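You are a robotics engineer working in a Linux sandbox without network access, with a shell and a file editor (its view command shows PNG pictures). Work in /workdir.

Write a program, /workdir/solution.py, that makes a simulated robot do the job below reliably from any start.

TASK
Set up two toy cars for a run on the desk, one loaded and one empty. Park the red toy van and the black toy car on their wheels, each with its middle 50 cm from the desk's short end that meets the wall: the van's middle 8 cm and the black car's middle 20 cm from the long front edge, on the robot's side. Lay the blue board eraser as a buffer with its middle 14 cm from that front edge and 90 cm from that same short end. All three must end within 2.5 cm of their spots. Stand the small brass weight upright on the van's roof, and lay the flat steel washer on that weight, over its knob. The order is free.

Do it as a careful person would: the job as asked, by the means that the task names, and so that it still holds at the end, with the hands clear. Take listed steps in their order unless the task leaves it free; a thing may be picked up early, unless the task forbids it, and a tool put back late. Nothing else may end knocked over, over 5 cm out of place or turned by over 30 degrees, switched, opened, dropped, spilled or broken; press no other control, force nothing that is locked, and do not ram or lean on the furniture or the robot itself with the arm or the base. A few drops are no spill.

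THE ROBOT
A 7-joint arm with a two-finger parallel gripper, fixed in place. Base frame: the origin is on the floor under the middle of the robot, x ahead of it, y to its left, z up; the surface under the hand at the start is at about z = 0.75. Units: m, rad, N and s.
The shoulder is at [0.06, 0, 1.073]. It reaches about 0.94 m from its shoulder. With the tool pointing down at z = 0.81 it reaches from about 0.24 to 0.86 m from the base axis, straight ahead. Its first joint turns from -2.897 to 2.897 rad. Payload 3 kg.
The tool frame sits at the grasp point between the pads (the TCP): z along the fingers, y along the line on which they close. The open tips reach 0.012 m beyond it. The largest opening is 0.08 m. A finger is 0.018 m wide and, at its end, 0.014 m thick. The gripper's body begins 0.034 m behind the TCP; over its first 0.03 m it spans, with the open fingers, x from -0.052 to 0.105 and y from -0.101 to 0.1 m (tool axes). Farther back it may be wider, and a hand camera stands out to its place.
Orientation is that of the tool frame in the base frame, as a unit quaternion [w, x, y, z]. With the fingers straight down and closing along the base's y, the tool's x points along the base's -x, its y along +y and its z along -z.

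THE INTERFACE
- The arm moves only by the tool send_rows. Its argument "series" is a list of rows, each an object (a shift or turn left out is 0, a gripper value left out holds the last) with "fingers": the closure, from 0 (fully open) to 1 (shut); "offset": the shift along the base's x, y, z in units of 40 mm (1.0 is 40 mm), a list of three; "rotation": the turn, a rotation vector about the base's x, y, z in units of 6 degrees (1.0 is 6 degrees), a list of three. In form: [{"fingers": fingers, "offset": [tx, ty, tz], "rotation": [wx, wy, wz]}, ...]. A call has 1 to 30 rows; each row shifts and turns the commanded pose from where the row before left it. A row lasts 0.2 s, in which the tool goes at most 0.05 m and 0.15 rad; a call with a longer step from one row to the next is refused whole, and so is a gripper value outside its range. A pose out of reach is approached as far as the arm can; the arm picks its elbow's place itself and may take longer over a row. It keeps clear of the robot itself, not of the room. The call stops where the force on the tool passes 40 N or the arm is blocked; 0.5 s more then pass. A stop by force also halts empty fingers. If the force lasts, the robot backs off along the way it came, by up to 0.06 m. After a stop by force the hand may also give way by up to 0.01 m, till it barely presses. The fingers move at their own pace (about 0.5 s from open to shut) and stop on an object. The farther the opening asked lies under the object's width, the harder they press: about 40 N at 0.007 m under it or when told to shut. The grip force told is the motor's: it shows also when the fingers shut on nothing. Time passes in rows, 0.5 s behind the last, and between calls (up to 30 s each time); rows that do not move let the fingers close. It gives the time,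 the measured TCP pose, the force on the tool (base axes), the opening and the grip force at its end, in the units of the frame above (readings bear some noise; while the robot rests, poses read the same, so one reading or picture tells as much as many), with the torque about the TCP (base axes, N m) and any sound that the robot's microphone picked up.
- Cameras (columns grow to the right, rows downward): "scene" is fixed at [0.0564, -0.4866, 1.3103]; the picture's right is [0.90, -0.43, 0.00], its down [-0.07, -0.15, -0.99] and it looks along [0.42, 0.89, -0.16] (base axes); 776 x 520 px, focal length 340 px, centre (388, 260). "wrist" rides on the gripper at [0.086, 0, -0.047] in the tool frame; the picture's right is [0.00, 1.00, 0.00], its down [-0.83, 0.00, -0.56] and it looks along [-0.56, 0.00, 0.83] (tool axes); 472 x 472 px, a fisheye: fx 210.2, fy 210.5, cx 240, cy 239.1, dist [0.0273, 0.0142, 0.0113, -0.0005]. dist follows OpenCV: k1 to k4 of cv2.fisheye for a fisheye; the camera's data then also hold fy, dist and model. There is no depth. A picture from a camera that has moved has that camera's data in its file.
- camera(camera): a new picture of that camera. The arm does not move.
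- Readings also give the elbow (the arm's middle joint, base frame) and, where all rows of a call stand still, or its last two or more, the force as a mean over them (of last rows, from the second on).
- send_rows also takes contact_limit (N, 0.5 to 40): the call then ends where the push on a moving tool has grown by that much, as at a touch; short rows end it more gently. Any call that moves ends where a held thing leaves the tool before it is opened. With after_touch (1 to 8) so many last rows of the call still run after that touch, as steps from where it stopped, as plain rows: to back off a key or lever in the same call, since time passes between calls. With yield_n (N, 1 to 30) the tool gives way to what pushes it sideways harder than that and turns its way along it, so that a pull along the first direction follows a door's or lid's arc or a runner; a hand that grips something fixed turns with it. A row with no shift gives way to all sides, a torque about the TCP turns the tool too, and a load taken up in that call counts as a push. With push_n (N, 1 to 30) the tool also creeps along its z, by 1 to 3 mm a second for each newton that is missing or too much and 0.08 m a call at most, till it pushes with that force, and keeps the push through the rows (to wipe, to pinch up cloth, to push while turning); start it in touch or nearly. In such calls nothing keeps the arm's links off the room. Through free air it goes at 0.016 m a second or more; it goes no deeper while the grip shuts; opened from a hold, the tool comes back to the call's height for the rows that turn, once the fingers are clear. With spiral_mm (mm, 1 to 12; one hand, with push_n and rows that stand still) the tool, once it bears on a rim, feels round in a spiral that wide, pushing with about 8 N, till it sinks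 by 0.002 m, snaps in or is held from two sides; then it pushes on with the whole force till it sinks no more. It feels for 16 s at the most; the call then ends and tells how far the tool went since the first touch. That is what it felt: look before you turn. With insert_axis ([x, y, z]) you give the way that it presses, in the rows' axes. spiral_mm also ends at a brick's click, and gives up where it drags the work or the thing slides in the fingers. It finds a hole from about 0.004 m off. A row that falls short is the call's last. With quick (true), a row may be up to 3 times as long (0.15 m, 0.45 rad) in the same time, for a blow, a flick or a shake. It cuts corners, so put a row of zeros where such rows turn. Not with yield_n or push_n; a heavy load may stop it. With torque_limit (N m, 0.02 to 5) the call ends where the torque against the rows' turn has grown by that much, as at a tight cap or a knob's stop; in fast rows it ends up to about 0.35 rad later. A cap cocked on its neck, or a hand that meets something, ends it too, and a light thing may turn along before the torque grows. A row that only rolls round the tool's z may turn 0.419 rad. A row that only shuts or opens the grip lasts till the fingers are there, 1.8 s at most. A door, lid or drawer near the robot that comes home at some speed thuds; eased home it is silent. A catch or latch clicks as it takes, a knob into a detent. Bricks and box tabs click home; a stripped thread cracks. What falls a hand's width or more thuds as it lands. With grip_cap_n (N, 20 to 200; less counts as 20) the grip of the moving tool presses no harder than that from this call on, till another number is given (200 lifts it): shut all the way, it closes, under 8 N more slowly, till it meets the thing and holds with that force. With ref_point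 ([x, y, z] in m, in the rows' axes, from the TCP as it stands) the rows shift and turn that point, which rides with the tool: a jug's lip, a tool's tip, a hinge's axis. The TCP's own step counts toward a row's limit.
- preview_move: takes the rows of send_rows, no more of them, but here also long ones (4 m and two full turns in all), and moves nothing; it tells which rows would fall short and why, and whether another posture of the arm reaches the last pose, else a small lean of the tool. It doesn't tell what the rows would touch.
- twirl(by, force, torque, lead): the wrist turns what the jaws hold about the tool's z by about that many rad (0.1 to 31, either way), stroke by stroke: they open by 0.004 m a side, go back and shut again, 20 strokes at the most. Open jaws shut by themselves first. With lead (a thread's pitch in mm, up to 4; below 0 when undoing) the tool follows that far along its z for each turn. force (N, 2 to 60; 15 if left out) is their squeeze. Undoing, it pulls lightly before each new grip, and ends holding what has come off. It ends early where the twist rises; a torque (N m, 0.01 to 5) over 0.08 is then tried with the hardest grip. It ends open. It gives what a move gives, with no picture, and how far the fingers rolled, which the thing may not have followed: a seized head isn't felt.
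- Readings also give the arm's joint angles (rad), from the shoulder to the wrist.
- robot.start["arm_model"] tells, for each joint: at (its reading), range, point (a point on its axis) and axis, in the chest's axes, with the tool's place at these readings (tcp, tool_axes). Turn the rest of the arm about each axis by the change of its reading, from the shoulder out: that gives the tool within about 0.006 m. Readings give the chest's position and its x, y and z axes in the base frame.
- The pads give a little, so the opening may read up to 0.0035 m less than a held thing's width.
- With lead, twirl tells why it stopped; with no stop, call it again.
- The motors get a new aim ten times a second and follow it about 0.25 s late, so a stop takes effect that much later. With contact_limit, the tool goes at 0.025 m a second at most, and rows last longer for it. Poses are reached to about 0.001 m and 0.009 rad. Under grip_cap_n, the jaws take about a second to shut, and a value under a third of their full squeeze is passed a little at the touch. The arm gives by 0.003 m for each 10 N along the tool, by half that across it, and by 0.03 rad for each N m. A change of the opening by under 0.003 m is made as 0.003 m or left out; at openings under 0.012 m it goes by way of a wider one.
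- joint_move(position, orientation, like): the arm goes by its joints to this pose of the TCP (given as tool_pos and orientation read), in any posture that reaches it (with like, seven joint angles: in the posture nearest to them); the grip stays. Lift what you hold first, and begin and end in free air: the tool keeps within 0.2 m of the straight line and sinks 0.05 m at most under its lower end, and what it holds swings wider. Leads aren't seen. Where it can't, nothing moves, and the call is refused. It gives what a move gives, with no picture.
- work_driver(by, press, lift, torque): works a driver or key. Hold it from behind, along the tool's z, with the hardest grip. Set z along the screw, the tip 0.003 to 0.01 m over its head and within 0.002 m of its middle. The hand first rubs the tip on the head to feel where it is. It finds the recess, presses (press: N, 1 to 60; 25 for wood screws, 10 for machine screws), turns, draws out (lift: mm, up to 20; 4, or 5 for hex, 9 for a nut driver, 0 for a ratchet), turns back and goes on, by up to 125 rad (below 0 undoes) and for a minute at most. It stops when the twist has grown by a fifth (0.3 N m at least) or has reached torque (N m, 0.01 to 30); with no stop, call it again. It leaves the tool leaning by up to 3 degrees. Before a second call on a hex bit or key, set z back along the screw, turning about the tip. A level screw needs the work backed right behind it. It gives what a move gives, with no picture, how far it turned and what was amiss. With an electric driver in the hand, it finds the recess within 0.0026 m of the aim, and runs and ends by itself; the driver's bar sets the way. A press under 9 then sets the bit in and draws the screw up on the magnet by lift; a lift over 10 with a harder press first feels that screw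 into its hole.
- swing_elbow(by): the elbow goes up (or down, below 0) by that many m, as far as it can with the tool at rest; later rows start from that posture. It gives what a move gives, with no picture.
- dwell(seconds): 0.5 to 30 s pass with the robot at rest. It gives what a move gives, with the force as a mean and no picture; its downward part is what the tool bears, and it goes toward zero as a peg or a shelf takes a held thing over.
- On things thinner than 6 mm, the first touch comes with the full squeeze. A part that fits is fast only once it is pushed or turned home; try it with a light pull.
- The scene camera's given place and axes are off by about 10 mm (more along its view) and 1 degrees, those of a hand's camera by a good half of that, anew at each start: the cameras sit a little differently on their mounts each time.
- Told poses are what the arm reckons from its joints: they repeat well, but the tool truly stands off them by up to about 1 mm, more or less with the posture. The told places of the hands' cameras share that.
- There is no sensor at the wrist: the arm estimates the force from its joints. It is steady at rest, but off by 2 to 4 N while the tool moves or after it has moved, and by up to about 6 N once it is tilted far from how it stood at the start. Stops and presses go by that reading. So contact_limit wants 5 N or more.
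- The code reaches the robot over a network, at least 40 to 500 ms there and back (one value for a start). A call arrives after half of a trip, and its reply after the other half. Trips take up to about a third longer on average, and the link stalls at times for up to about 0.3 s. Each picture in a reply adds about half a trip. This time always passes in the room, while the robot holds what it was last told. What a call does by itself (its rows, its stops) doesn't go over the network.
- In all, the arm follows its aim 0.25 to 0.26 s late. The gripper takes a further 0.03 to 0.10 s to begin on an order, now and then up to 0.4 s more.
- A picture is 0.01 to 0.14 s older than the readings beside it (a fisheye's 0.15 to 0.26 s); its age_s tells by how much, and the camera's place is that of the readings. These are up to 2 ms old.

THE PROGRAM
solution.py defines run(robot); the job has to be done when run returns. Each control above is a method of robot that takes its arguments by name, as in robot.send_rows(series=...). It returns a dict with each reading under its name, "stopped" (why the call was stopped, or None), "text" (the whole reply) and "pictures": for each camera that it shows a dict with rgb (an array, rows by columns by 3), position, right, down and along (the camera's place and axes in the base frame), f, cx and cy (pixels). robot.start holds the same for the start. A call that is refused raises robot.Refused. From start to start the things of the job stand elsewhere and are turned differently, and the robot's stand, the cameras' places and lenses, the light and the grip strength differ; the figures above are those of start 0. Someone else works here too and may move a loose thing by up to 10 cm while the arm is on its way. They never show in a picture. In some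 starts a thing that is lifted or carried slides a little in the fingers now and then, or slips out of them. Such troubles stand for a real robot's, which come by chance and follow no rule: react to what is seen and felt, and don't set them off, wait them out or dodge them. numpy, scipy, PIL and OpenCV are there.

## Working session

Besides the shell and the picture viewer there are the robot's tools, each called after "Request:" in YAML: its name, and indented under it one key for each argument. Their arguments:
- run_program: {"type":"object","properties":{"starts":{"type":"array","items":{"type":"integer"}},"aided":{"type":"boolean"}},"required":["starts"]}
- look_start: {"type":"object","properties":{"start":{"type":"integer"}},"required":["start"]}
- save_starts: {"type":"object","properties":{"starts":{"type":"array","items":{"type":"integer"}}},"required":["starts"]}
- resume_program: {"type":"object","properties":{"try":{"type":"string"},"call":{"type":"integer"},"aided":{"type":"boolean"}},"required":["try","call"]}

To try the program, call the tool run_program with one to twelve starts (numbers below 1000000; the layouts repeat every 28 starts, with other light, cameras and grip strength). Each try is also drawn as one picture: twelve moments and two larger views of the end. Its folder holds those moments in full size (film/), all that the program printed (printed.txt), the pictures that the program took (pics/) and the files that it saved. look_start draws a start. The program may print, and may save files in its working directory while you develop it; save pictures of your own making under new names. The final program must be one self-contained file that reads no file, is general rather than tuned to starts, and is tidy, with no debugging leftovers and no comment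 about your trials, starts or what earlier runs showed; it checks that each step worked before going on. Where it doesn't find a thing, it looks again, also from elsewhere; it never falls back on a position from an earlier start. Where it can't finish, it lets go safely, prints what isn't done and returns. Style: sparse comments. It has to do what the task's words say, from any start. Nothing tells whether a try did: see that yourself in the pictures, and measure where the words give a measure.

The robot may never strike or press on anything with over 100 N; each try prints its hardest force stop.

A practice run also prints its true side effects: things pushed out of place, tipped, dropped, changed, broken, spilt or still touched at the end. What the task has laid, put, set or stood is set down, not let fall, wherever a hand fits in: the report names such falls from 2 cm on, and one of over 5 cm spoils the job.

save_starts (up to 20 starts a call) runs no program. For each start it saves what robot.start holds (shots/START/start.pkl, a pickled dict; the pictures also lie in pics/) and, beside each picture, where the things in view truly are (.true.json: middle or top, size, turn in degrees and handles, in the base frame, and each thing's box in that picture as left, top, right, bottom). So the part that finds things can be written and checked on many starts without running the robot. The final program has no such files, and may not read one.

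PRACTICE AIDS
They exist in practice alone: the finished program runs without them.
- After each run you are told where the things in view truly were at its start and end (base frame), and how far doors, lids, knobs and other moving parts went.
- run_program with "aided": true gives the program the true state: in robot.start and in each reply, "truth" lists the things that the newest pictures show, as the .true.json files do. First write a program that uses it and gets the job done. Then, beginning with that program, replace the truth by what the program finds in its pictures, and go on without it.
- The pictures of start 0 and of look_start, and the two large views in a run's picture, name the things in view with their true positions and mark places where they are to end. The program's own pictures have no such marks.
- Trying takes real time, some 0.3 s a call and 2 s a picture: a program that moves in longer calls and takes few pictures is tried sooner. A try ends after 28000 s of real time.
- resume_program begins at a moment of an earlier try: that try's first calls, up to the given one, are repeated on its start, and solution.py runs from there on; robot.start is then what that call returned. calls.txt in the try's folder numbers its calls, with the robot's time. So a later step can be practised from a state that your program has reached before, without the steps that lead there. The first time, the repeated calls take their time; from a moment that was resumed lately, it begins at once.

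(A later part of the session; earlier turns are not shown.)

View /workdir/runs/048_start60091/film.png

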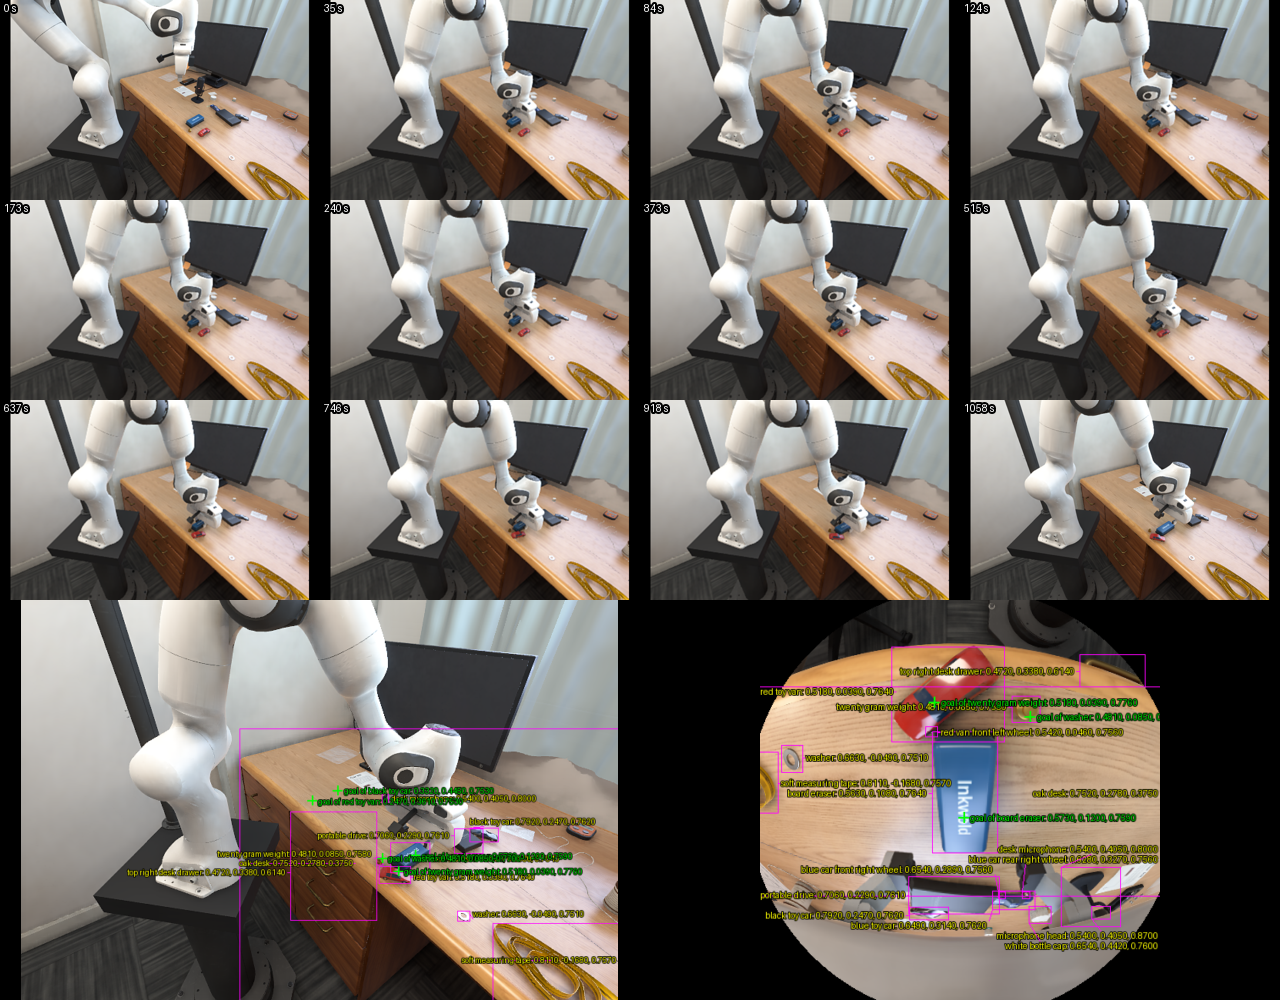

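```bash
cd /workdir && cat src/g_job.py
```

```text
GOAL = {VAN: (0.50, 0.08, 0), CAR: (0.50, 0.20, 0), ERASER: (0.90, 0.14, 90)}
ORDER = (VAN, ERASER, CAR, WEIGHT, WASHER)
BEARERS = {WEIGHT: {VAN}, WASHER: {VAN, WEIGHT}}
SURE = {VAN: 0.22, CAR: 0.36, ERASER: 0.3, WEIGHT: 0.28, WASHER: 0.25}
CLEAR_FIT = 0.33
TIP_HEIGHT = {VAN: 0.0035, CAR: 0.003, ERASER: 0.005, WEIGHT: 0.002, WASHER: 0.0}
# Carried this high, a slipping thing drops clear of the fingers instead of jamming under them.
CLEARANCE = {VAN: 0.022, CAR: 0.020, ERASER: 0.019, WEIGHT: 0.0, WASHER: 0.0}
ROOF = -0.011  # from the van's middle to its roof's
SHOULDER = 0.0093  # height of the weight's body, under the knob
ON_END = -45.0  # the tilt that stands an overturned car on its far end
TRIES = 10
# Where the camera stands for the survey: u, v and yaw from the front edge's direction.
SURVEY = ((0.33, 0.20, 110), (0.47, 0.03, 90), (0.55, 0.30, 240), (0.70, 0.03, 90), (0.72, 0.20, 15), (0.92, 0.22, 90),
          (0.95, 0.03, 90), (1.12, 0.03, 70), (1.20, 0.15, 180), (1.00, 0.36, 225), (0.82, 0.38, 255))


def camera_over(xy, z, yaw, tilt=0.0):
    """The tool pose that puts the camera at this place."""
    return np.r_[np.r_[xy, z] - attitude(yaw, tilt) @ LENS, yaw, tilt]


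def tip_depth(tilt):
    return TIP * np.cos(np.radians(tilt)) + 0.009 * abs(np.sin(np.radians(tilt)))


def usable_yaw(yaw, xy):
    return wrap(yaw, bearing(xy) + 45)


def righting_grips(car):
    """From its roof, a car is turned end over end by its higher end; from its side, it is rolled by both ends."""
    length, width, _ = SIZE[car.name]
    if car.lean > 145:
        return [((50 - tilt) / 10 - sign * 5 * car.axes[2, 0], bearing(sign * car.axes[:, 0]), tilt, 0.018, width)
                for sign in (1, -1) for tilt in (50.0, 40.0)]
    return [(4 + tilt / 5, bearing(-car.axes[:, 2]), tilt, 0.0, length) for tilt in (-20.0, -10.0)]


def grip_options(thing, square, on_rim):
    """Ways to set the hand on a thing, as cost, yaw, tilt, slide along the hand's heading and width gripped."""
    length, width, height = SIZE[thing.name]
    if thing.name not in ROUND:
        width = height + 0.002 if 45 < thing.lean < 145 else width
        slides = np.array([0, -1, 1, -2, 2, -3, 3]) * (0.013 if thing.name == ERASER else 0.008)
        ways = [(tilt / 30 + 60 * abs(slide) + 2 * (abs(slide) > 0.2 * length), thing.yaw + turn, tilt, slide, width)
                for turn in (0, 180) for tilt in (0.0, 20.0, 30.0, 40.0, 50.0) for slide in slides]
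        if thing.lean > 45:
            ways = righting_grips(thing) + [(5 + cost, yaw, tilt, *rest) for cost, yaw, tilt, *rest in ways if tilt < 35]
        elif thing.name in CARS:
            ways += [(5 + tilt / 30, thing.yaw + turn, tilt, 0.0, length) for turn in (90, 270) for tilt in (0.0, 30.0)]
    elif thing.name == WEIGHT and thing.lean > 45:
        away = bearing(-thing.axes[:, 2])
        ways = [(0, away, -15.0, -0.001, width), (1.5, away, -8.0, -0.002, width)]
        ways += [(5, away + turn, 0.0, slide, width) for turn in (0, 90, 180, 270) for slide in (0, -0.005, 0.005)]
    else:
        yaws = square + np.arange(-180, 180, 15)
        if thing.lean > 15:
            yaws = bearing(thing.axes[:, 2]) + np.array([0, 180, -20, 160, 20, 200])
        stances = [(0.0, slide) for slide in (0, -0.003, 0.003, -0.006, 0.006)] + [(-8.0, 0.003), (-16.0, 0.003)]
        ways = [(on_rim * 3 * abs(np.sin(np.radians(yaw - square))) + 400 * abs(slide) - tilt / 16, yaw, tilt, slide, width)
                for yaw in yaws for tilt, slide in stances]
    return [(cost + abs(wrap(yaw - square)) / 150, yaw, *rest) for cost, yaw, *rest in ways]


class Job:
    def __init__(self, robot):
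        self.arm = Arm(robot)
        self.things = {}
        self.done = set()
        self.handled = None
        self.shaken = set()
        self.slides = [0.0]
        self.misses = []
        self.desk = self.room = None

    # Looking

    def overlook(self, xy, yaw):
        """A picture from cruising height, as nearly over `xy` as the arm reaches."""
        pose = camera_over(xy, CRUISE - LENS[2], usable_yaw(yaw, xy))
        pose[3] = np.clip(pose[3], bearing(pose) - 112, bearing(pose) + 202)
        while strain(pose[:3], *pose[3:]) > 0:
            pose[:2] += 0.01 * heading(bearing(pose)) * np.sign(0.55 - np.linalg.norm(pose[:2]))
        self.arm.cruise(pose)
        return self.arm.look()

    def find_desk(self):
        views = [self.arm.look(self.arm.robot.start["pictures"]["wrist"])]
        for turn in (0, 60, -60, 120):
            if turn:
                views.append(self.overlook(0.45 * heading(bearing(self.arm.place)), turn))
            yaw, distance, strength = find_front_edge(views)
            if strength > 0.7:
                break
        if strength < 0.4:
            raise Mishap("the desk's front edge was not found")
        views = []
        for along in (-0.15, -0.32, -0.45, -0.56):
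            views.append(self.overlook(along * heading(yaw) + (distance + 0.08) * heading(yaw + 90), yaw + 180))
            end, strength = find_end(views, yaw, distance)
            if strength > 0.45 and along - end < 0.36:
                self.desk = Desk(end * heading(yaw) + distance * heading(yaw + 90), yaw)
                return views
        raise Mishap("the desk's end at the wall was not found")

    def survey(self):
        return [self.overlook(self.desk.point(u, v), self.desk.yaw + yaw) for u, v, yaw in SURVEY]

    def learn_desk(self):
        views = self.find_desk() + self.survey()
        points = grid(self.desk.point(0.7, 0.2), 0.65, 0.22, 0.001, self.desk.yaw)
        calibrate(views, points, 0.001, self.desk.coords(points)[..., 1] > 0.045)
        for view in views:
            view.clear = view.find_clear()
        yaw, distance, _ = find_front_edge(views, find_front_edge(views))
        end = find_end(views, yaw, distance)[0]
        # The rounded edges turn dark a little inside the outline.
        self.desk = Desk((end - 0.009) * heading(yaw) + (distance - 0.0015) * heading(yaw + 90), yaw)
        self.room = Room(self.desk, views)
        for name in ORDER:
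            if self.note(self.search(name, views)):
                self.room.erase(self.things[name])

    def others(self, *names):
        return [thing for name, thing in self.things.items() if name not in names]

    def riders(self, name):
        van = self.things.get(VAN) if name == VAN else None
        return [thing.name for thing in self.others(name) if thing.aloft and is_over(van, thing.xy)]

    def beside(self, name):
        return self.others(name, *self.riders(name))

    def note(self, thing):
        """Remember a thing's pose, if there is one; what rides on it has gone along."""
        if thing:
            old = self.things.get(thing.name)
            if old and np.abs(thing.points() - old.points()).max() > 0.005:
                for name in self.riders(thing.name):
                    self.things[name] = Thing(name, thing.place + thing.axes @ ((self.things[name].place - old.place) @ old.axes))
                    self.done.discard(name)
            self.things[thing.name] = thing
        return thing

    def search(self, name, views, near=None, reach=0.17):
        """The thing as the pictures show it, roughly, or None."""
        centre, size = (self.desk.point(0.75, 0.26), (0.75, 0.3)) if near is None else (near, (reach + 0.05,) * 2)
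        points = grid(centre, *size, 0.002, self.desk.yaw)
        allowed = (self.desk.coords(points) > 0.005).all(-1)
        if near is not None:
            allowed &= np.linalg.norm(points - near, axis=-1) < reach
        leads = [spot(name, views, points, allowed)]
        van = self.things.get(VAN)
        if name in ROUND and van and (near is None or is_over(van, near, reach)):
            roof = grid(van.xy, 0.06, 0.06, 0.001, self.desk.yaw)
            leads += [spot(name, views, roof, np.linalg.norm(roof - van.xy, axis=-1) < 0.035, TOP + SIZE[VAN][2] + up)
                      for up in {0, SHOULDER * (name == WASHER)}]
        lead = best_of(leads)
        if lead.score > SURE[name]:
            return lead
        if name == VAN and name in self.shaken and near is not None and CAR in self.things:
            # A toppled van shows its dark underside.
            lead = spot(CAR, views, points, allowed & ~self.room.footprint(self.things[CAR], 0.012)[self.room.cells(points)])
            if lead.score > SURE[CAR]:
                return standing(VAN, lead.xy, lead.yaw)
        return None

    def find(self, name):
        """Look near the thing's last place from two sides, then all over the desk."""
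        self.done.discard(name)
        last = self.things.get(name)
        if last and self.note(self.search(name, [self.overlook(last.xy, self.desk.yaw + turn) for turn in (200, 70)], last.xy)):
            return
        if not self.note(self.search(name, self.survey())):
            self.things.pop(name, None)
            raise Mishap(f"the {name} was not found")
        if not last:
            self.room.erase(self.things[name])

    def glance(self, name):
        """On the way to a thing, see that nothing along its route has been shifted."""
        u = (self.desk.coords(self.things[name].xy)[0] + GOAL.get(name, GOAL[VAN])[0]) / 2
        xy = self.desk.point(u, 0.14)
        view = self.overlook(xy, self.desk.yaw + 90)
        for thing in self.others(name, WASHER):
            shown = np.linalg.norm(thing.xy - xy) < 0.33 and view.shows(thing) > 0.999
            if shown and not thing.aloft:
                seen = self.search(thing.name, [view], thing.xy, 0.05)
                if not seen or not seen.is_near(thing):
                    self.find(thing.name)

    def travel(self, pose):
        """Take the empty hand to a pose: up as far as needed, across and down."""
        arm = self.arm
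        way = np.linspace(arm.pose, pose, 25)
        way[:, 2] = z = max(arm.place[2], pose[2])
        points = np.array([p[:3] + hand_points(arm.opening) @ attitude(*p[3:]).T for p in way])
        z += max(0, self.room.lift(self.room.heights(self.others(), 0.012), points).max() + 0.01)
        if z > 0.9 or np.linalg.norm(pose[:2] - arm.place[:2]) > 0.2 or overreaches(way[0], way[-1]) or arm.wound:
            arm.cruise(np.r_[pose[:2], CRUISE, pose[3:]])
        else:
            if z > arm.place[2] + 0.002:
                arm.rise(z - arm.place[2], 0.02)
            arm.move(np.r_[pose[:2], z, pose[3:]], step=0.02)
        if abs(arm.place[2] - pose[2]) > 0.002:
            arm.move(pose, step=0.02)

    def is_free(self, pose, heights):
        points = pose[:3] + hand_points(0.08) @ attitude(*pose[3:]).T
        return strain(pose[:3], *pose[3:]) == 0 and self.room.lift(heights, points) < 0

    def look_down(self, thing, yaw, tilt=0.0, aside=0.0, height=None):
        """A close picture from over the thing, with the hand turned as nearly to `yaw` as there is room for."""
        heights = self.room.heights(self.others(), 0.012)
        z = thing.place[2] + (height or (0.1 if thing.name in ROUND else 0.14))
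        options = [(abs(turn) + abs(lean - tilt) + 2000 * up + 2000 * back, yaw + turn, lean, up, back)
                   for turn in range(-180, 180, 15) for lean in {0.0, tilt, 30.0, 45.0}
                   for up in (0, 0.03, 0.06, 0.12) for back in (0, 0.03, 0.06)]
        for _, angle, lean, up, back in sorted(options):
            pose = camera_over(thing.xy - (back + aside) * heading(angle), z + up, usable_yaw(angle, thing.xy), lean)
            if self.is_free(pose, heights):
                self.travel(pose)
                return self.arm.look()
        raise Mishap(f"there is no way to look at the {thing.name}")

    def sight(self, guess, view):
        van, views = self.things.get(VAN), [view]
        if guess.name in ROUND and is_over(van, guess.xy, 0.014):
            van = fit(van, views, (0, 1, 3))
            van = self.things[VAN] = van if van.score > CLEAR_FIT * view.shows(van) else self.check(VAN)
            if guess.name == WASHER:
                views += [self.look_down(guess, van.yaw + turn, aside=0.07) for turn in (10, 180)]
        thing = measure(guess, views, van)
        if thing.name in self.shaken:
            flanks = [self.look_down(thing, thing.yaw + turn, aside=0.115, height=0.075) for turn in (90, 270)]
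            lying = posture(thing, views + flanks)
            if lying.lean > 45:
                return fit(lying, views, (0, 1, 3))
            if thing.score > CLEAR_FIT:
                self.shaken.discard(thing.name)
        if thing.name == WASHER and thing.aloft and thing.lean < 14 and shows_brass(views, thing, 0.004):
            self.things[WEIGHT] = standing(WEIGHT, thing.xy, 0, TOP + SIZE[VAN][2])
        return thing

    def examine(self, name):
        """The thing's pose from a close look; it is searched for where it has gone."""
        for _ in range(5):
            if name not in self.things:
                self.find(name)
            guess = self.things[name]
            grasps = self.grasps(guess)
            view = self.look_down(guess, *(grasps[0][0][3:] if grasps else [self.desk.yaw + 90]))
            lead = self.search(name, [view], guess.xy, 0.06) or guess
            if not lead.is_near(guess):
                self.note(lead)
                continue
            thing = self.sight(lead, view)
            if thing.score > CLEAR_FIT:
                return self.note(thing)
            self.find(name)
        raise Mishap(f"the {name} could not be made out")

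    # Handling

    def grasps(self, thing, ignore=None):
        """Ways to take the thing, the best first, each as (pose, opening, width gripped)."""
        name = thing.name
        if name == WASHER:
            tips = max(TOP, thing.place[2] - 0.003)
        elif name in CARS and thing.lean > 45:
            tips = TOP + 0.002
        else:
            tips = TIP_HEIGHT[name] + (thing.points()[:, 2].min() if thing.aloft else TOP)
        under = {WEIGHT: VAN, WASHER: WEIGHT}.get(name) if thing.aloft else None
        others = self.others(name, ignore, under)
        maps = [(price, self.room.heights(others, margin)) for price, margin in ((0, 0.012), (0.7, 0.008), (2, 0.004), (6, 0.0))]
        found = []
        for cost, yaw, tilt, slide, width in grip_options(thing, self.desk.yaw + 90, self.is_on_rim(thing)):
            yaw = usable_yaw(yaw, thing.xy)
            place = np.r_[thing.xy + (slide + 0.009 * np.sin(np.radians(tilt))) * heading(yaw), tips + tip_depth(tilt)]
            cost += 500 * strain(place, yaw, tilt)
            missed = sum(np.linalg.norm(place - old[:3]) < 0.03 and abs(yaw - old[3]) + abs(tilt - old[4]) < 8
                         for old in self.misses)
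            for tight, gap in ((0, 0.008), (0.6, 0.004)):
                opening = min(0.08, width + 2 * gap)
                points = place + hand_points(opening) @ attitude(yaw, tilt).T
                price = next((price for price, heights in maps if self.room.lift(heights, points) < 0.002), None)
                if price is not None and cost < 12:
                    found.append((cost + tight + price + missed, np.r_[place, yaw, tilt], opening, width))
        return [option[1:] for option in sorted(found, key=lambda option: option[0])]

    def is_on_rim(self, thing):
        return self.desk.coords(thing.xy)[1] < RIM + 0.006

    def is_still(self, thing, view):
        seen = fit(thing, [view], (0, 1))
        return seen.score > 0.15 and seen.distance(thing) < (0.012 if thing.name == WEIGHT or thing.lean > 45 else 0.007)

    def best_grasp(self, thing):
        grasps = self.grasps(thing)
        if not grasps:
            raise Mishap(f"there is no room to take the {thing.name}")
        return grasps[0]

    def pick(self, thing):
        arm, name = self.arm, thing.name
        pose, opening, width = self.best_grasp(thing)
        height = thing.points()[:, 2].max() - (pose[2] - tip_depth(pose[4]))
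        self.travel(pose + [0, 0, height + 0.016, 0, 0])
        if name != WASHER and not thing.aloft and not self.is_still(thing, arm.look()):
            raise Mishap(f"the {name} has moved")
        self.handled = name
        self.done.discard(name)
        self.misses.append(pose)
        arm.grip(opening)
        arm.settle(pose + [0, 0, height + 0.006, 0, 0])
        # A washer on the desk is so flat that the tips have to feel for the top.
        feel = pose[2] - tip_depth(pose[4]) < TOP + 0.001
        touched = arm.lower(pose - [0, 0, 0.004, 0, 0], 0.0005) if feel else arm.lower(pose, 0.004, 7)
        if touched and arm.place[2] > pose[2] + 0.002:
            raise Mishap("the fingers landed on something")
        if feel:
            arm.rise(0.0004)
        arm.grip(0)
        if not 0.65 * width < arm.opening < width + 0.002:
            raise Mishap(f"the fingers did not get the {name}")
        self.misses.pop()
        arm.load = arm.opening
        return Hold(thing, arm.pose, arm.opening)

    def route(self, hold, start, end):
        return self.room.route(self.beside(hold.name), hold.body(), start, end, hold.name in CARS)

    def carry(self, hold, end):
        arm = self.arm
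        poses = self.route(hold, arm.pose, end)
        poses[:, 2] = np.maximum(poses[:, 2], hold.pose(end[:2], TOP + CLEARANCE[hold.name], arm.yaw, arm.tilt)[2])
        try:
            arm.move(poses[0], step=0.006)
            arm.move(*poses[1:], step=0.01)
        finally:
            self.note(hold.below(arm.pose))

    def set_down(self, hold, pose):
        """Lower what is held till it is felt to rest, and let go; a washer pressed on its rim would flip."""
        arm = self.arm
        floor = TOP + (0.001 if hold.name == WASHER else -0.003)
        arm.settle(np.r_[pose[:2], arm.place[2], pose[3:]], 0.001)
        arm.lower(np.r_[pose[:2], hold.pose(pose[:2], floor, *pose[3:])[2:]])
        if pose[4] == ON_END:
            self.tip_over(hold)
        self.release(hold, SIZE[hold.name][2] + 0.015)

    def tip_over(self, hold):
        """Let a car that stands on its far end pivot between the pads, down onto its wheels."""
        arm = self.arm
        top, radius = arm.pose, arm.place[2] - TOP
        arc = [top + np.r_[-radius * sin * heading(top[3]), radius * (cos - 1), 0, -top[4] * (1 - cos) / 0.7]
               for cos, sin in map(heading, range(6, 73, 6))]
        arm.move(*arc, step=0.003)
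        arm.lower(np.r_[arm.place[:2], TOP + TIP + 0.001, arm.pose[3:]])

    def release(self, hold, rise):
        """Ease the grip, then open clear of the thing's full width: a soft one springs back."""
        arm = self.arm
        arm.grip(arm.opening + 0.006)
        arm.grip(hold.width + 0.012)
        arm.rise(rise, 0.008)
        arm.grip(0.08)

    def let_go(self):
        """Set down whatever the fingers still hold, and take the hand up out of the way."""
        arm = self.arm
        arm.load = None
        if arm.shut and arm.opening > 0.003:
            arm.lower(np.r_[arm.place[:2], TOP + tip_depth(arm.tilt), arm.pose[3:]], 0.0015)
            arm.grip(1.4 * arm.opening + 0.01)
        arm.follow([np.r_[arm.place[:2], max(arm.place[2], TOP + 0.075), arm.pose[3:]]], 0.01)
        arm.grip(0.08)

    # The steps of the job

    def at_goal(self, name):
        u, v, yaw = GOAL[name]
        return standing(name, self.desk.point(u, v), self.desk.yaw + yaw)

    def is_placed(self, thing, within=0.012):
        if thing.name in GOAL:
            goal = self.at_goal(thing.name)
            return thing.lean < 14 and thing.distance(goal) < within and abs(wrap(thing.yaw - goal.yaw, period=180)) < 25
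        van, weight = self.things.get(VAN), self.things.get(WEIGHT)
        if not van or not weight or thing.lean > 14:
            return False
        off = np.abs((thing.xy - van.xy) @ van.axes[:2, :2] - [ROOF, 0])
        if thing.name == WEIGHT:
            return all(off < [0.008, 0.0035])
        level = TOP + SIZE[VAN][2] + SHOULDER + 0.002
        return all(off < [0.012, 0.007]) and thing.distance(weight) < 0.004 and abs(thing.place[2] - level) < 0.003

    def check(self, name, within=0.012):
        """Look closely at a thing and note whether it is where it belongs."""
        self.done.discard(name)
        thing = self.examine(name)
        if self.is_placed(thing, within):
            self.done |= {name, WEIGHT} if name == WASHER else {name}
        return thing

    def destination(self, hold, start):
        """The tool pose that rests what was taken at `start` where it belongs."""
        name, tilt = hold.name, start[4]
        if name in GOAL:
            goal = self.at_goal(name)
            turns = wrap(goal.yaw - hold.below(start).yaw) + 180 * np.arange(-2, 3)
            backward = (name == VAN) * 100 * np.array([0, 1, 0, 1, 0])
            costs = np.abs(turns) + backward + [1e5 * strain(goal.place, start[3] + turn, tilt) for turn in turns]
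            return hold.pose(goal.xy, TOP, start[3] + turns[costs.argmin()], tilt)
        van, roof = self.things[VAN], TOP + SIZE[VAN][2]
        yaw = wrap(van.yaw + 90, self.desk.yaw + 90, 180)
        if name == WEIGHT:
            return hold.pose(van.xy + ROOF * heading(van.yaw), roof, yaw, tilt)
        # The roof falls toward the rear, and the knob leans with it.
        return hold.pose(self.things[WEIGHT].xy - 0.0004 * heading(van.yaw), roof + SIZE[WEIGHT][2] + 0.003, yaw, tilt)

    def crowding(self, thing):
        """Another thing that leaves the fingers no room to take this one."""
        if self.grasps(thing):
            return None
        return next((other for other in self.beside(thing.name) if self.grasps(thing, other.name)), None)

    def in_the_way(self, thing):
        """Another thing on this one's goal or in the lane to it, and that lane as a row of things."""
        room, name = self.room, thing.name
        start, _, width = self.best_grasp(thing)
        hold = Hold(thing, start, width)
        poses = self.route(hold, start, self.destination(hold, start))
        lane = [hold.below(pose) for pose in poses[::2]]
        for other in self.beside(name):
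            if other.name not in self.done:
                on_goal = name in GOAL and (room.footprint(self.at_goal(name), 0.024) & room.footprint(other)).any()
                if on_goal or other.name != WASHER and self.is_flown_over(other, hold, start, poses):
                    return other, lane
        return None, lane

    def is_flown_over(self, other, hold, start, poses):
        area = self.room.footprint(other)
        high = [pose for pose in poses if pose[2] > start[2] + CARRY + 0.004]
        return any(area[self.room.cells(pose[:3] + hold.points @ attitude(*pose[3:]).T)].any() for pose in high)

    def spare_pose(self, hold, lane):
        """The tool pose for the nearest bare place off the lane; a toppled thing is turned toward upright in it."""
        room, arm, name = self.room, self.arm, hold.name
        tilt, yaws = arm.tilt, [self.desk.yaw + 90]
        if name in CARS and hold.lean > 145 and tilt > 35:
            tilt, yaws = ON_END, self.desk.yaw + np.array([0, 180])
        elif name != WASHER and hold.lean > 45 and tilt < -3:
            tilt, yaws = 52.0, yaws if name in CARS else self.desk.yaw + np.array([0, 90, 135, 180])
        elif name in GOAL:
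            # A car on its side can be rolled best with its roof toward the robot.
            axis, aim, step = (2, -90, 360) if 45 < hold.lean < 145 else (0, 0, 90 if name == ERASER else 180)
            yaws = arm.yaw + wrap(self.desk.yaw + aim - bearing(arm.axes @ hold.axes[:, axis])) + np.arange(-360, 361, step)
        taken = self.beside(name) + [self.at_goal(key) for key in GOAL] + list(lane)
        tight, roomy = (room.heights(taken, margin) for margin in (0.016, 0.032))
        places = grid(self.desk.point(0.75, 0.15), 0.47, 0.11, 0.01, self.desk.yaw).reshape(-1, 2)
        options = []
        for yaw in yaws:
            pose = hold.pose(np.zeros(2), TOP, yaw, tilt)
            tcp = pose[:3] + lifted(places, 0.0)
            points = tcp[:, None] + hold.body(0.008) @ attitude(yaw, tilt).T
            inside = self.desk.coords(points[:, :len(hold.points)])[..., 1].min(1)
            price = np.linalg.norm(places - arm.place[:2], axis=1) + abs(yaw - arm.yaw) / 2000
            price += 0.06 * (room.lift(roomy, points) > 0) + 3 * np.maximum(0.07 - inside, 0) * (name != ERASER)
            price += 5 * np.maximum(0.6 - np.linalg.norm(places, axis=1), 0) * (abs(tilt - arm.tilt) > 5)
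            far = strain(tcp, yaw, tilt, 0.025) + strain(tcp, yaw, arm.tilt) > 0
            price[(room.lift(tight, points) > 0) | (inside < RIM + 0.006) | far] = np.inf
            options.append((price.min(), np.r_[tcp[price.argmin()], yaw, tilt]))
        price, pose = min(options, key=lambda option: option[0])
        if price == np.inf:
            raise Mishap(f"there is no free place for the {name}")
        return pose

    def put_aside(self, hold, lane=()):
        pose = self.spare_pose(hold, lane)
        self.carry(hold, pose)
        if abs(pose[4] - self.arm.tilt) > 5:
            above = pose + [0, 0, CARRY, 0, 0]
            self.arm.move(np.r_[above[:4], self.arm.tilt], above, step=0.01)
        self.set_down(hold, pose)

    def thread(self, pose):
        """Lower the washer round the knob; where it lands on the knob instead, try a little to each side."""
        arm = self.arm
        for shift in [np.zeros(2)] + [0.0012 * heading(pose[3] + turn) for turn in (0, 180, 90, 270)]:
            aim = pose + np.r_[shift, 0, 0, 0]
            arm.lower(aim, 0.002)
            arm.settle(aim, 0.0004)
            arm.lower(aim - [0, 0, 0.009, 0, 0], 0.0007)
            if arm.place[2] < aim[2] - 0.007:
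                return True
            arm.rise(aim[2] - arm.place[2], 0.002)
        return False

    def crown_weight(self, hold, pose):
        """Lower the washer over the knob, unless it has slid in the fingers or the weight has gone."""
        arm = self.arm
        self.done.discard(WEIGHT)
        self.carry(hold, pose)
        view = arm.look()
        # A slide that reads the same after a fresh grip is the camera's error.
        self.slides.append(hold.slide(view))
        slid = np.abs(np.subtract(self.slides[:-1], self.slides[-1])).min() > 0.0014
        if slid or not shows_brass([view], self.things[WEIGHT], -0.001) or not self.thread(pose):
            return self.put_aside(hold)
        self.things[WASHER] = standing(WASHER, self.things[WEIGHT].xy, 0, TOP + SIZE[VAN][2] + SHOULDER)
        self.release(hold, 0.018)

    def advance(self, name):
        """One try at bringing a thing to where it belongs."""
        if name in self.things and not self.things[name].aloft:
            self.glance(name)
        thing = self.check(name)
        if name in self.done:
            return
        if blocker := self.crowding(thing):
            return self.put_aside(self.pick(self.examine(blocker.name)))
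        if thing.lean > 14 or name == WASHER and (thing.place[2] > TOP + 0.003 or self.is_on_rim(thing)):
            return self.put_aside(self.pick(thing))
        if not BEARERS.get(name, set()) <= self.done:
            return
        blocker, lane = self.in_the_way(thing)
        if blocker:
            return self.put_aside(self.pick(self.examine(blocker.name)), lane)
        hold = self.pick(thing)
        pose = self.destination(hold, self.arm.pose)
        if name == WASHER:
            return self.crown_weight(hold, pose)
        self.carry(hold, pose)
        self.set_down(hold, pose)

    def next_step(self, tries):
        """A washer up on the van hides the weight, so it goes first; else each thing waits for what bears it."""
        if WASHER in self.riders(VAN) and WASHER not in self.done and tries[WASHER] < TRIES:
            return WASHER
        return next((name for name in ORDER if name not in self.done and tries[name] < TRIES
                     and BEARERS.get(name, set()) <= self.done), None)

    def attempt(self, step, name, *args):
        try:
            step(name, *args)
        except (Mishap, self.arm.robot.Refused) as trouble:
            print(f"{name}: {trouble}")
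            self.shaken |= {self.handled} & set(CARS)
            self.let_go()

    def work(self):
        tries = dict.fromkeys(ORDER, 0)
        while self.next_step(tries):
            while name := self.next_step(tries):
                tries[name] += 1
                self.attempt(self.advance, name)
                if self.handled:
                    self.attempt(self.check, self.handled)
                    self.handled = None
            for name in (ERASER, CAR, VAN, WASHER):
                if name in self.done:
                    self.done.discard(WEIGHT if name == WASHER else name)
                    self.attempt(self.check, name, 0.018)


def run(robot):
    job = Job(robot)
    try:
        job.learn_desk()
        job.work()
    except Exception as trouble:
        print(f"Stopped: {trouble}")
    job.let_go()
    job.arm.follow([np.r_[job.arm.place[:2], CRUISE, job.arm.pose[3:]]], 0.025)
    left = [name for name in ORDER if name not in job.done]
    print("Not done: " + ", ".join(left) if left else "Done.")
```

```bash
cd /workdir && cat src/f_arm.py && cat mk.sh && cat tmp/meas.py | head -60
```

```text
class Mishap(Exception):
    """A step went wrong; things have to be looked at anew."""


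class Arm:
    """Every move starts from the measured pose. A pose is x, y, z, yaw and tilt."""

    def __init__(self, robot):
        self.robot = robot
        self.mount = np.zeros(6)
        self.shifts = []
        self.load = None
        self.shut = False
        self.note(robot.start)

    def note(self, reading):
        self.reading, joints = reading, reading["joint angles"]
        self.place = np.array(reading["tool_pos"])
        self.axes = from_quaternion(reading["orientation"])
        self.opening = reading["gripper_width"]
        self.yaw = wrap(bearing(self.axes[:, 1]) - 90, bearing(self.place) - np.degrees(joints[6]))
        self.tilt = float(np.degrees(np.arcsin(self.axes[2, 0])))
        self.pose = np.r_[self.place, self.yaw, self.tilt]
        self.wound = abs(joints[2]) > 1.4 or abs(joints[4]) > 1.8

    def send(self, rows, **limits):
        self.note(self.robot.send_rows(series=rows, **limits))
        stopped = self.reading["stopped"]
        if self.load and (self.opening < 0.8 * self.load or "left the tool" in (stopped or "")):
            self.load = None
            raise Mishap("it slipped from the fingers")
        return not stopped

    def follow(self, poses, step=0.035, **limits):
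        """Go through the poses; False where the arm was stopped."""
        path = [self.pose]
        for pose in poses:
            leg = pose - path[-1]
            count = max(1, int(np.ceil(max(np.linalg.norm(leg[:3]) / step, np.linalg.norm(leg[3:]) / 6.5))))
            path.extend(np.linspace(path[-1], pose, count + 1)[1:])
        path = np.array(path + [path[-1]])
        axes = Rotation.from_matrix([self.axes] + [attitude(*pose[3:]) for pose in path[1:]])
        turns = (axes[1:] * axes[:-1].inv()).as_rotvec(degrees=True)
        turns /= np.maximum(1, np.linalg.norm(turns, axis=1, keepdims=True) / 8.4)
        rows = [{"offset": (shift / 0.04).tolist(), "rotation": (turn / 6).tolist()}
                for shift, turn in zip(np.diff(path[:, :3], axis=0), turns)]
        return all(self.send(rows[k:k + 30], **limits) for k in range(0, len(rows), 30))

    def move(self, *poses, step=0.035, **limits):
        if not self.follow(poses, step, **limits):
            raise Mishap("the arm was stopped")

    def settle(self, pose, within=0.0006):
        for _ in range(5):
            off = np.abs(self.pose - pose)
            if np.hypot(*off[:2]) < within and off[2] < 0.002 and off[3] < 1.5:
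                break
            self.move(pose, step=0.005)
        if np.linalg.norm(self.place - pose[:3]) > 0.004:
            raise Mishap("the arm does not get there")

    def rise(self, by, step=0.01):
        self.move(self.pose + [0, 0, by, 0, 0], step=step)

    def cruise(self, pose):
        """Go up and over to a high pose, drawing in first where a turn would overreach."""
        self.move(np.r_[self.place[:2], max(CRUISE, self.place[2]), self.pose[3:]], step=0.022)
        if self.wound:
            self.unwind()
        if overreaches(self.pose, pose):
            self.move(*(np.r_[0.55 * heading(bearing(end)), pose[2], end[3:]] for end in (self.pose, pose)))
        self.move(pose)
        if abs(self.reading["joint angles"][2]) > 0.3:
            self.note(self.robot.swing_elbow(by=0.3))

    def unwind(self):
        """Bring shoulder and wrist back from their far sides, where the joints soon run out."""
        side = bearing(self.place)
        place = np.r_[0.5 * heading(side), CRUISE + 0.06]
        self.move(np.r_[place, self.yaw, 0.0])
        cos, sin = heading(side / 2).tolist()
        like = [float(np.radians(side)), -0.3, 0.0, 2.5, 0.0, 0.9, 0.0]
        self.note(self.robot.joint_move(position=place.tolist(), orientation=[0.0, -sin, cos, 0.0], like=like))

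    def lower(self, pose, step=0.001, force=5):
        """Go down with care; True where something was touched."""
        return not self.follow([pose], step, contact_limit=force)

    def grip(self, opening):
        self.load, self.shut = None, opening == 0
        self.send([{"fingers": float(np.clip(1 - opening / 0.08, 0, 1))}, {}, {}], grip_cap_n=20)

    def look(self, picture=None):
        picture = picture or self.robot.camera(camera="wrist")["pictures"]["wrist"]
        self.shifts.append(self.place + self.axes @ LENS - picture["position"])
        return View(picture, self.reading, self.mount, np.median(self.shifts[:12], 0))


class Hold:
    """A thing in the fingers, given in tool axes; the pads centre it between them."""

    def __init__(self, thing, pose, opening):
        tool = attitude(*pose[3:])
        self.name, self.lean, self.opening = thing.name, thing.lean, opening
        self.middle = (thing.place - pose[:3]) @ tool * [1, 0, 1]
        self.axes = tool.T @ thing.axes
        self.points = self.middle + (thing.points() - thing.place) @ tool
        self.width = np.ptp(self.points[:, 1])

    def body(self, gap=0.0):
        return np.vstack([self.points, hand_points(self.opening + 2 * gap)])

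    def pose(self, xy, floor, yaw, tilt):
        """The tool pose that rests the thing on this floor with its middle over `xy`."""
        tool = attitude(yaw, tilt)
        return np.r_[xy - (tool @ self.middle)[:2], floor - (self.points @ tool[2]).min(), yaw, tilt]

    def below(self, pose):
        """The thing as it would stand on the desk under a hand at this pose."""
        tool = attitude(*pose[3:])
        return standing(self.name, pose[:2] + (tool @ self.middle)[:2], bearing(tool @ self.axes[:, 0]))

    def slide(self, view):
        """How far a washer has slid along the pads; only its top face shows, as its sides mirror the desk."""
        face = view.tcp + view.tool @ self.middle + [0, 0, SIZE[self.name][2] / 2]
        return (fit(Thing(self.name, face), [view], (0, 1)).place - face) @ view.tool[:, 0]
#!/bin/bash
# mk.sh [dev]
python - "$@" <<'P'
import glob,sys
s='\n\n'.join(open(f).read() for f in sorted(glob.glob('/workdir/src/*.py')))
for a in sys.argv[1:]: s+=open('/workdir/'+('devhook.py' if a=='dev' else a)).read()
open('/workdir/solution.py','w').write(s); compile(s,'solution.py','exec'); print(len(s.splitlines()),'lines')
P
import numpy as np
# start: desk, van, car, eraser, weight, washer (from the reports)
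R={50646:[(.752,.349),(.249,.43),(.336,.516),(.574,.187),(.242,.44),(.241,.442)],
50008:[(.787,.313),(.287,.394),(.371,.479),(.611,.154),(.278,.402),(.277,.402)],
50066:[(.752,.349),(.25,.431),(.334,.515),(.571,.19),(.242,.438),(.239,.437)],
50124:[(.752,.349),(.249,.432),(.335,.516),(.574,.188),(.24,.438),(.239,.439)],
50182:[(.752,.349),(.249,.43),(.335,.515),(.575,.189),(.24,.437),(.239,.437)],
50240:[(.717,.384),(.212,.468),(.298,.552),(.537,.225),(.204,.476),(.204,.476)],
50385:[(.717,.314),(.214,.396),(.3,.482),(.538,.154),(.204,.404),(.203,.404)],
50472:[(.787,.384),(.284,.467),(.371,.55),(.61,.224),(.276,.474),(.274,.475)],
50298:[(.752,.42),(.248,.503),(.336,.587),(.574,.261),(.239,.513),(.238,.514)],
50327:[(.787,.384),(.282,.468),(.369,.552),(.608,.226),(.273,.478),(.273,.478)],
50443:[(.752,.278),(.25,.36),(.334,.445),(np.nan,np.nan),(.241,.368),(.24,.368)],
50530:[(.681,.349),(.177,.435),(.263,.517),(.502,.193),(.169,.445),(.169,.445)]}
G=np.array([(-.504,.083),(-.419,.168),(-.179,-.158)])
for k,v in R.items():
    v=np.array(v); print(k,np.round(1000*np.linalg.norm(v[1:4]-v[0]-G,axis=1),1),'washer-weight',round(1000*np.linalg.norm(v[4]-v[5]),1))
```

```bash
cd /workdir && sed -i 's/ERASER: 0.005, WEIGHT: 0.002/ERASER: 0.013, WEIGHT: 0.002/' src/g_job.py && grep -n "TIP_HEIGHT" src/*.py && grep -n "^SIZE\|^CARRY\|^TIP\|^CRUISE\|^RIM" -A1 src/*.py && awk 'length>130' src/*.py; ./mk.sh && diff good_043.py solution.py; cat tmp/e1.py; cat tmp/e2.py; python -c "
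print([70000+29*k for k in range(28)]); print([(70000+29*k)%28 for k in range(28)])"
```

```text
src/g_job.py:6:TIP_HEIGHT = {VAN: 0.0035, CAR: 0.003, ERASER: 0.013, WEIGHT: 0.002, WASHER: 0.0}
src/g_job.py:274:            tips = TIP_HEIGHT[name] + (thing.points()[:, 2].min() if thing.aloft else TOP)
src/a_view.py:13:TIP = 0.012
src/a_view.py-14-LENS = np.array([0.0857, 0.0, -0.0467])
--
src/c_spot.py:2:SIZE = {VAN: (0.076, 0.030, 0.024), CAR: (0.076, 0.030, 0.020), ERASER: (0.110, 0.045, 0.028),
src/c_spot.py-3-        WEIGHT: (0.016, 0.016, 0.0167), WASHER: (0.024, 0.024, 0.0025)}
--
src/e_room.py:5:CARRY = 0.012
src/e_room.py:6:CRUISE = 0.975
src/e_room.py:7:RIM = 0.032  # width of the desk's rounded front edge
src/e_room.py-8-
--
src/g_job.py:6:TIP_HEIGHT = {VAN: 0.0035, CAR: 0.003, ERASER: 0.013, WEIGHT: 0.002, WASHER: 0.0}
src/g_job.py-7-# Carried this high, a slipping thing drops clear of the fingers instead of jamming under them.
1390 lines
816c816
< TIP_HEIGHT = {VAN: 0.0035, CAR: 0.003, ERASER: 0.005, WEIGHT: 0.002, WASHER: 0.0}
---
> TIP_HEIGHT = {VAN: 0.0035, CAR: 0.003, ERASER: 0.013, WEIGHT: 0.002, WASHER: 0.0}
import sys; sys.path.insert(0,'.')
from dev import *
S=src(); job=replay(S,'043_start50443'); goal=np.array([.752-.179,.278-.158])
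ims=[]
for e in job.P[-9:]:
    v=job.mk(e); t=S['standing']('eraser',goal,45)
    if v.shows(t)>0.95:
        f=S['fit'](t,[v],(0,1,3)); print(e[0],f.xy*1000,f.yaw,f.score,'off goal mm',np.linalg.norm(f.xy-goal)*1000)
    ims.append(cv2.resize(e[1]['rgb'][:,:,::-1],(400,400)))
sheet(ims,3)
import sys; sys.path.insert(0,'.'); sys.path.insert(0,'tmp')
from dev import *
import io,contextlib
with contextlib.redirect_stdout(io.StringIO()): from meas import R
S=src(); ims=[]
for k,v in R.items():
    P=cleanrun(S,'043_start%d'%k)
    for e in (P[-1],):
        c=proj(e[1],[*v[4],0.781]); im=crop(e[1]['rgb'],c,50,320); cv2.putText(im,str(k),(5,20),0,0.6,(255,255,255),2); ims.append(im)
sheet(ims,4)
[70000, 70029, 70058, 70087, 70116, 70145, 70174, 70203, 70232, 70261, 70290, 70319, 70348, 70377, 70406, 70435, 70464, 70493, 70522, 70551, 70580, 70609, 70638, 70667, 70696, 70725, 70754, 70783]
[0, 1, 2, 3, 4, 5, 6, 7, 8, 9, 10, 11, 12, 13, 14, 15, 16, 17, 18, 19, 20, 21, 22, 23, 24, 25, 26, 27]
```

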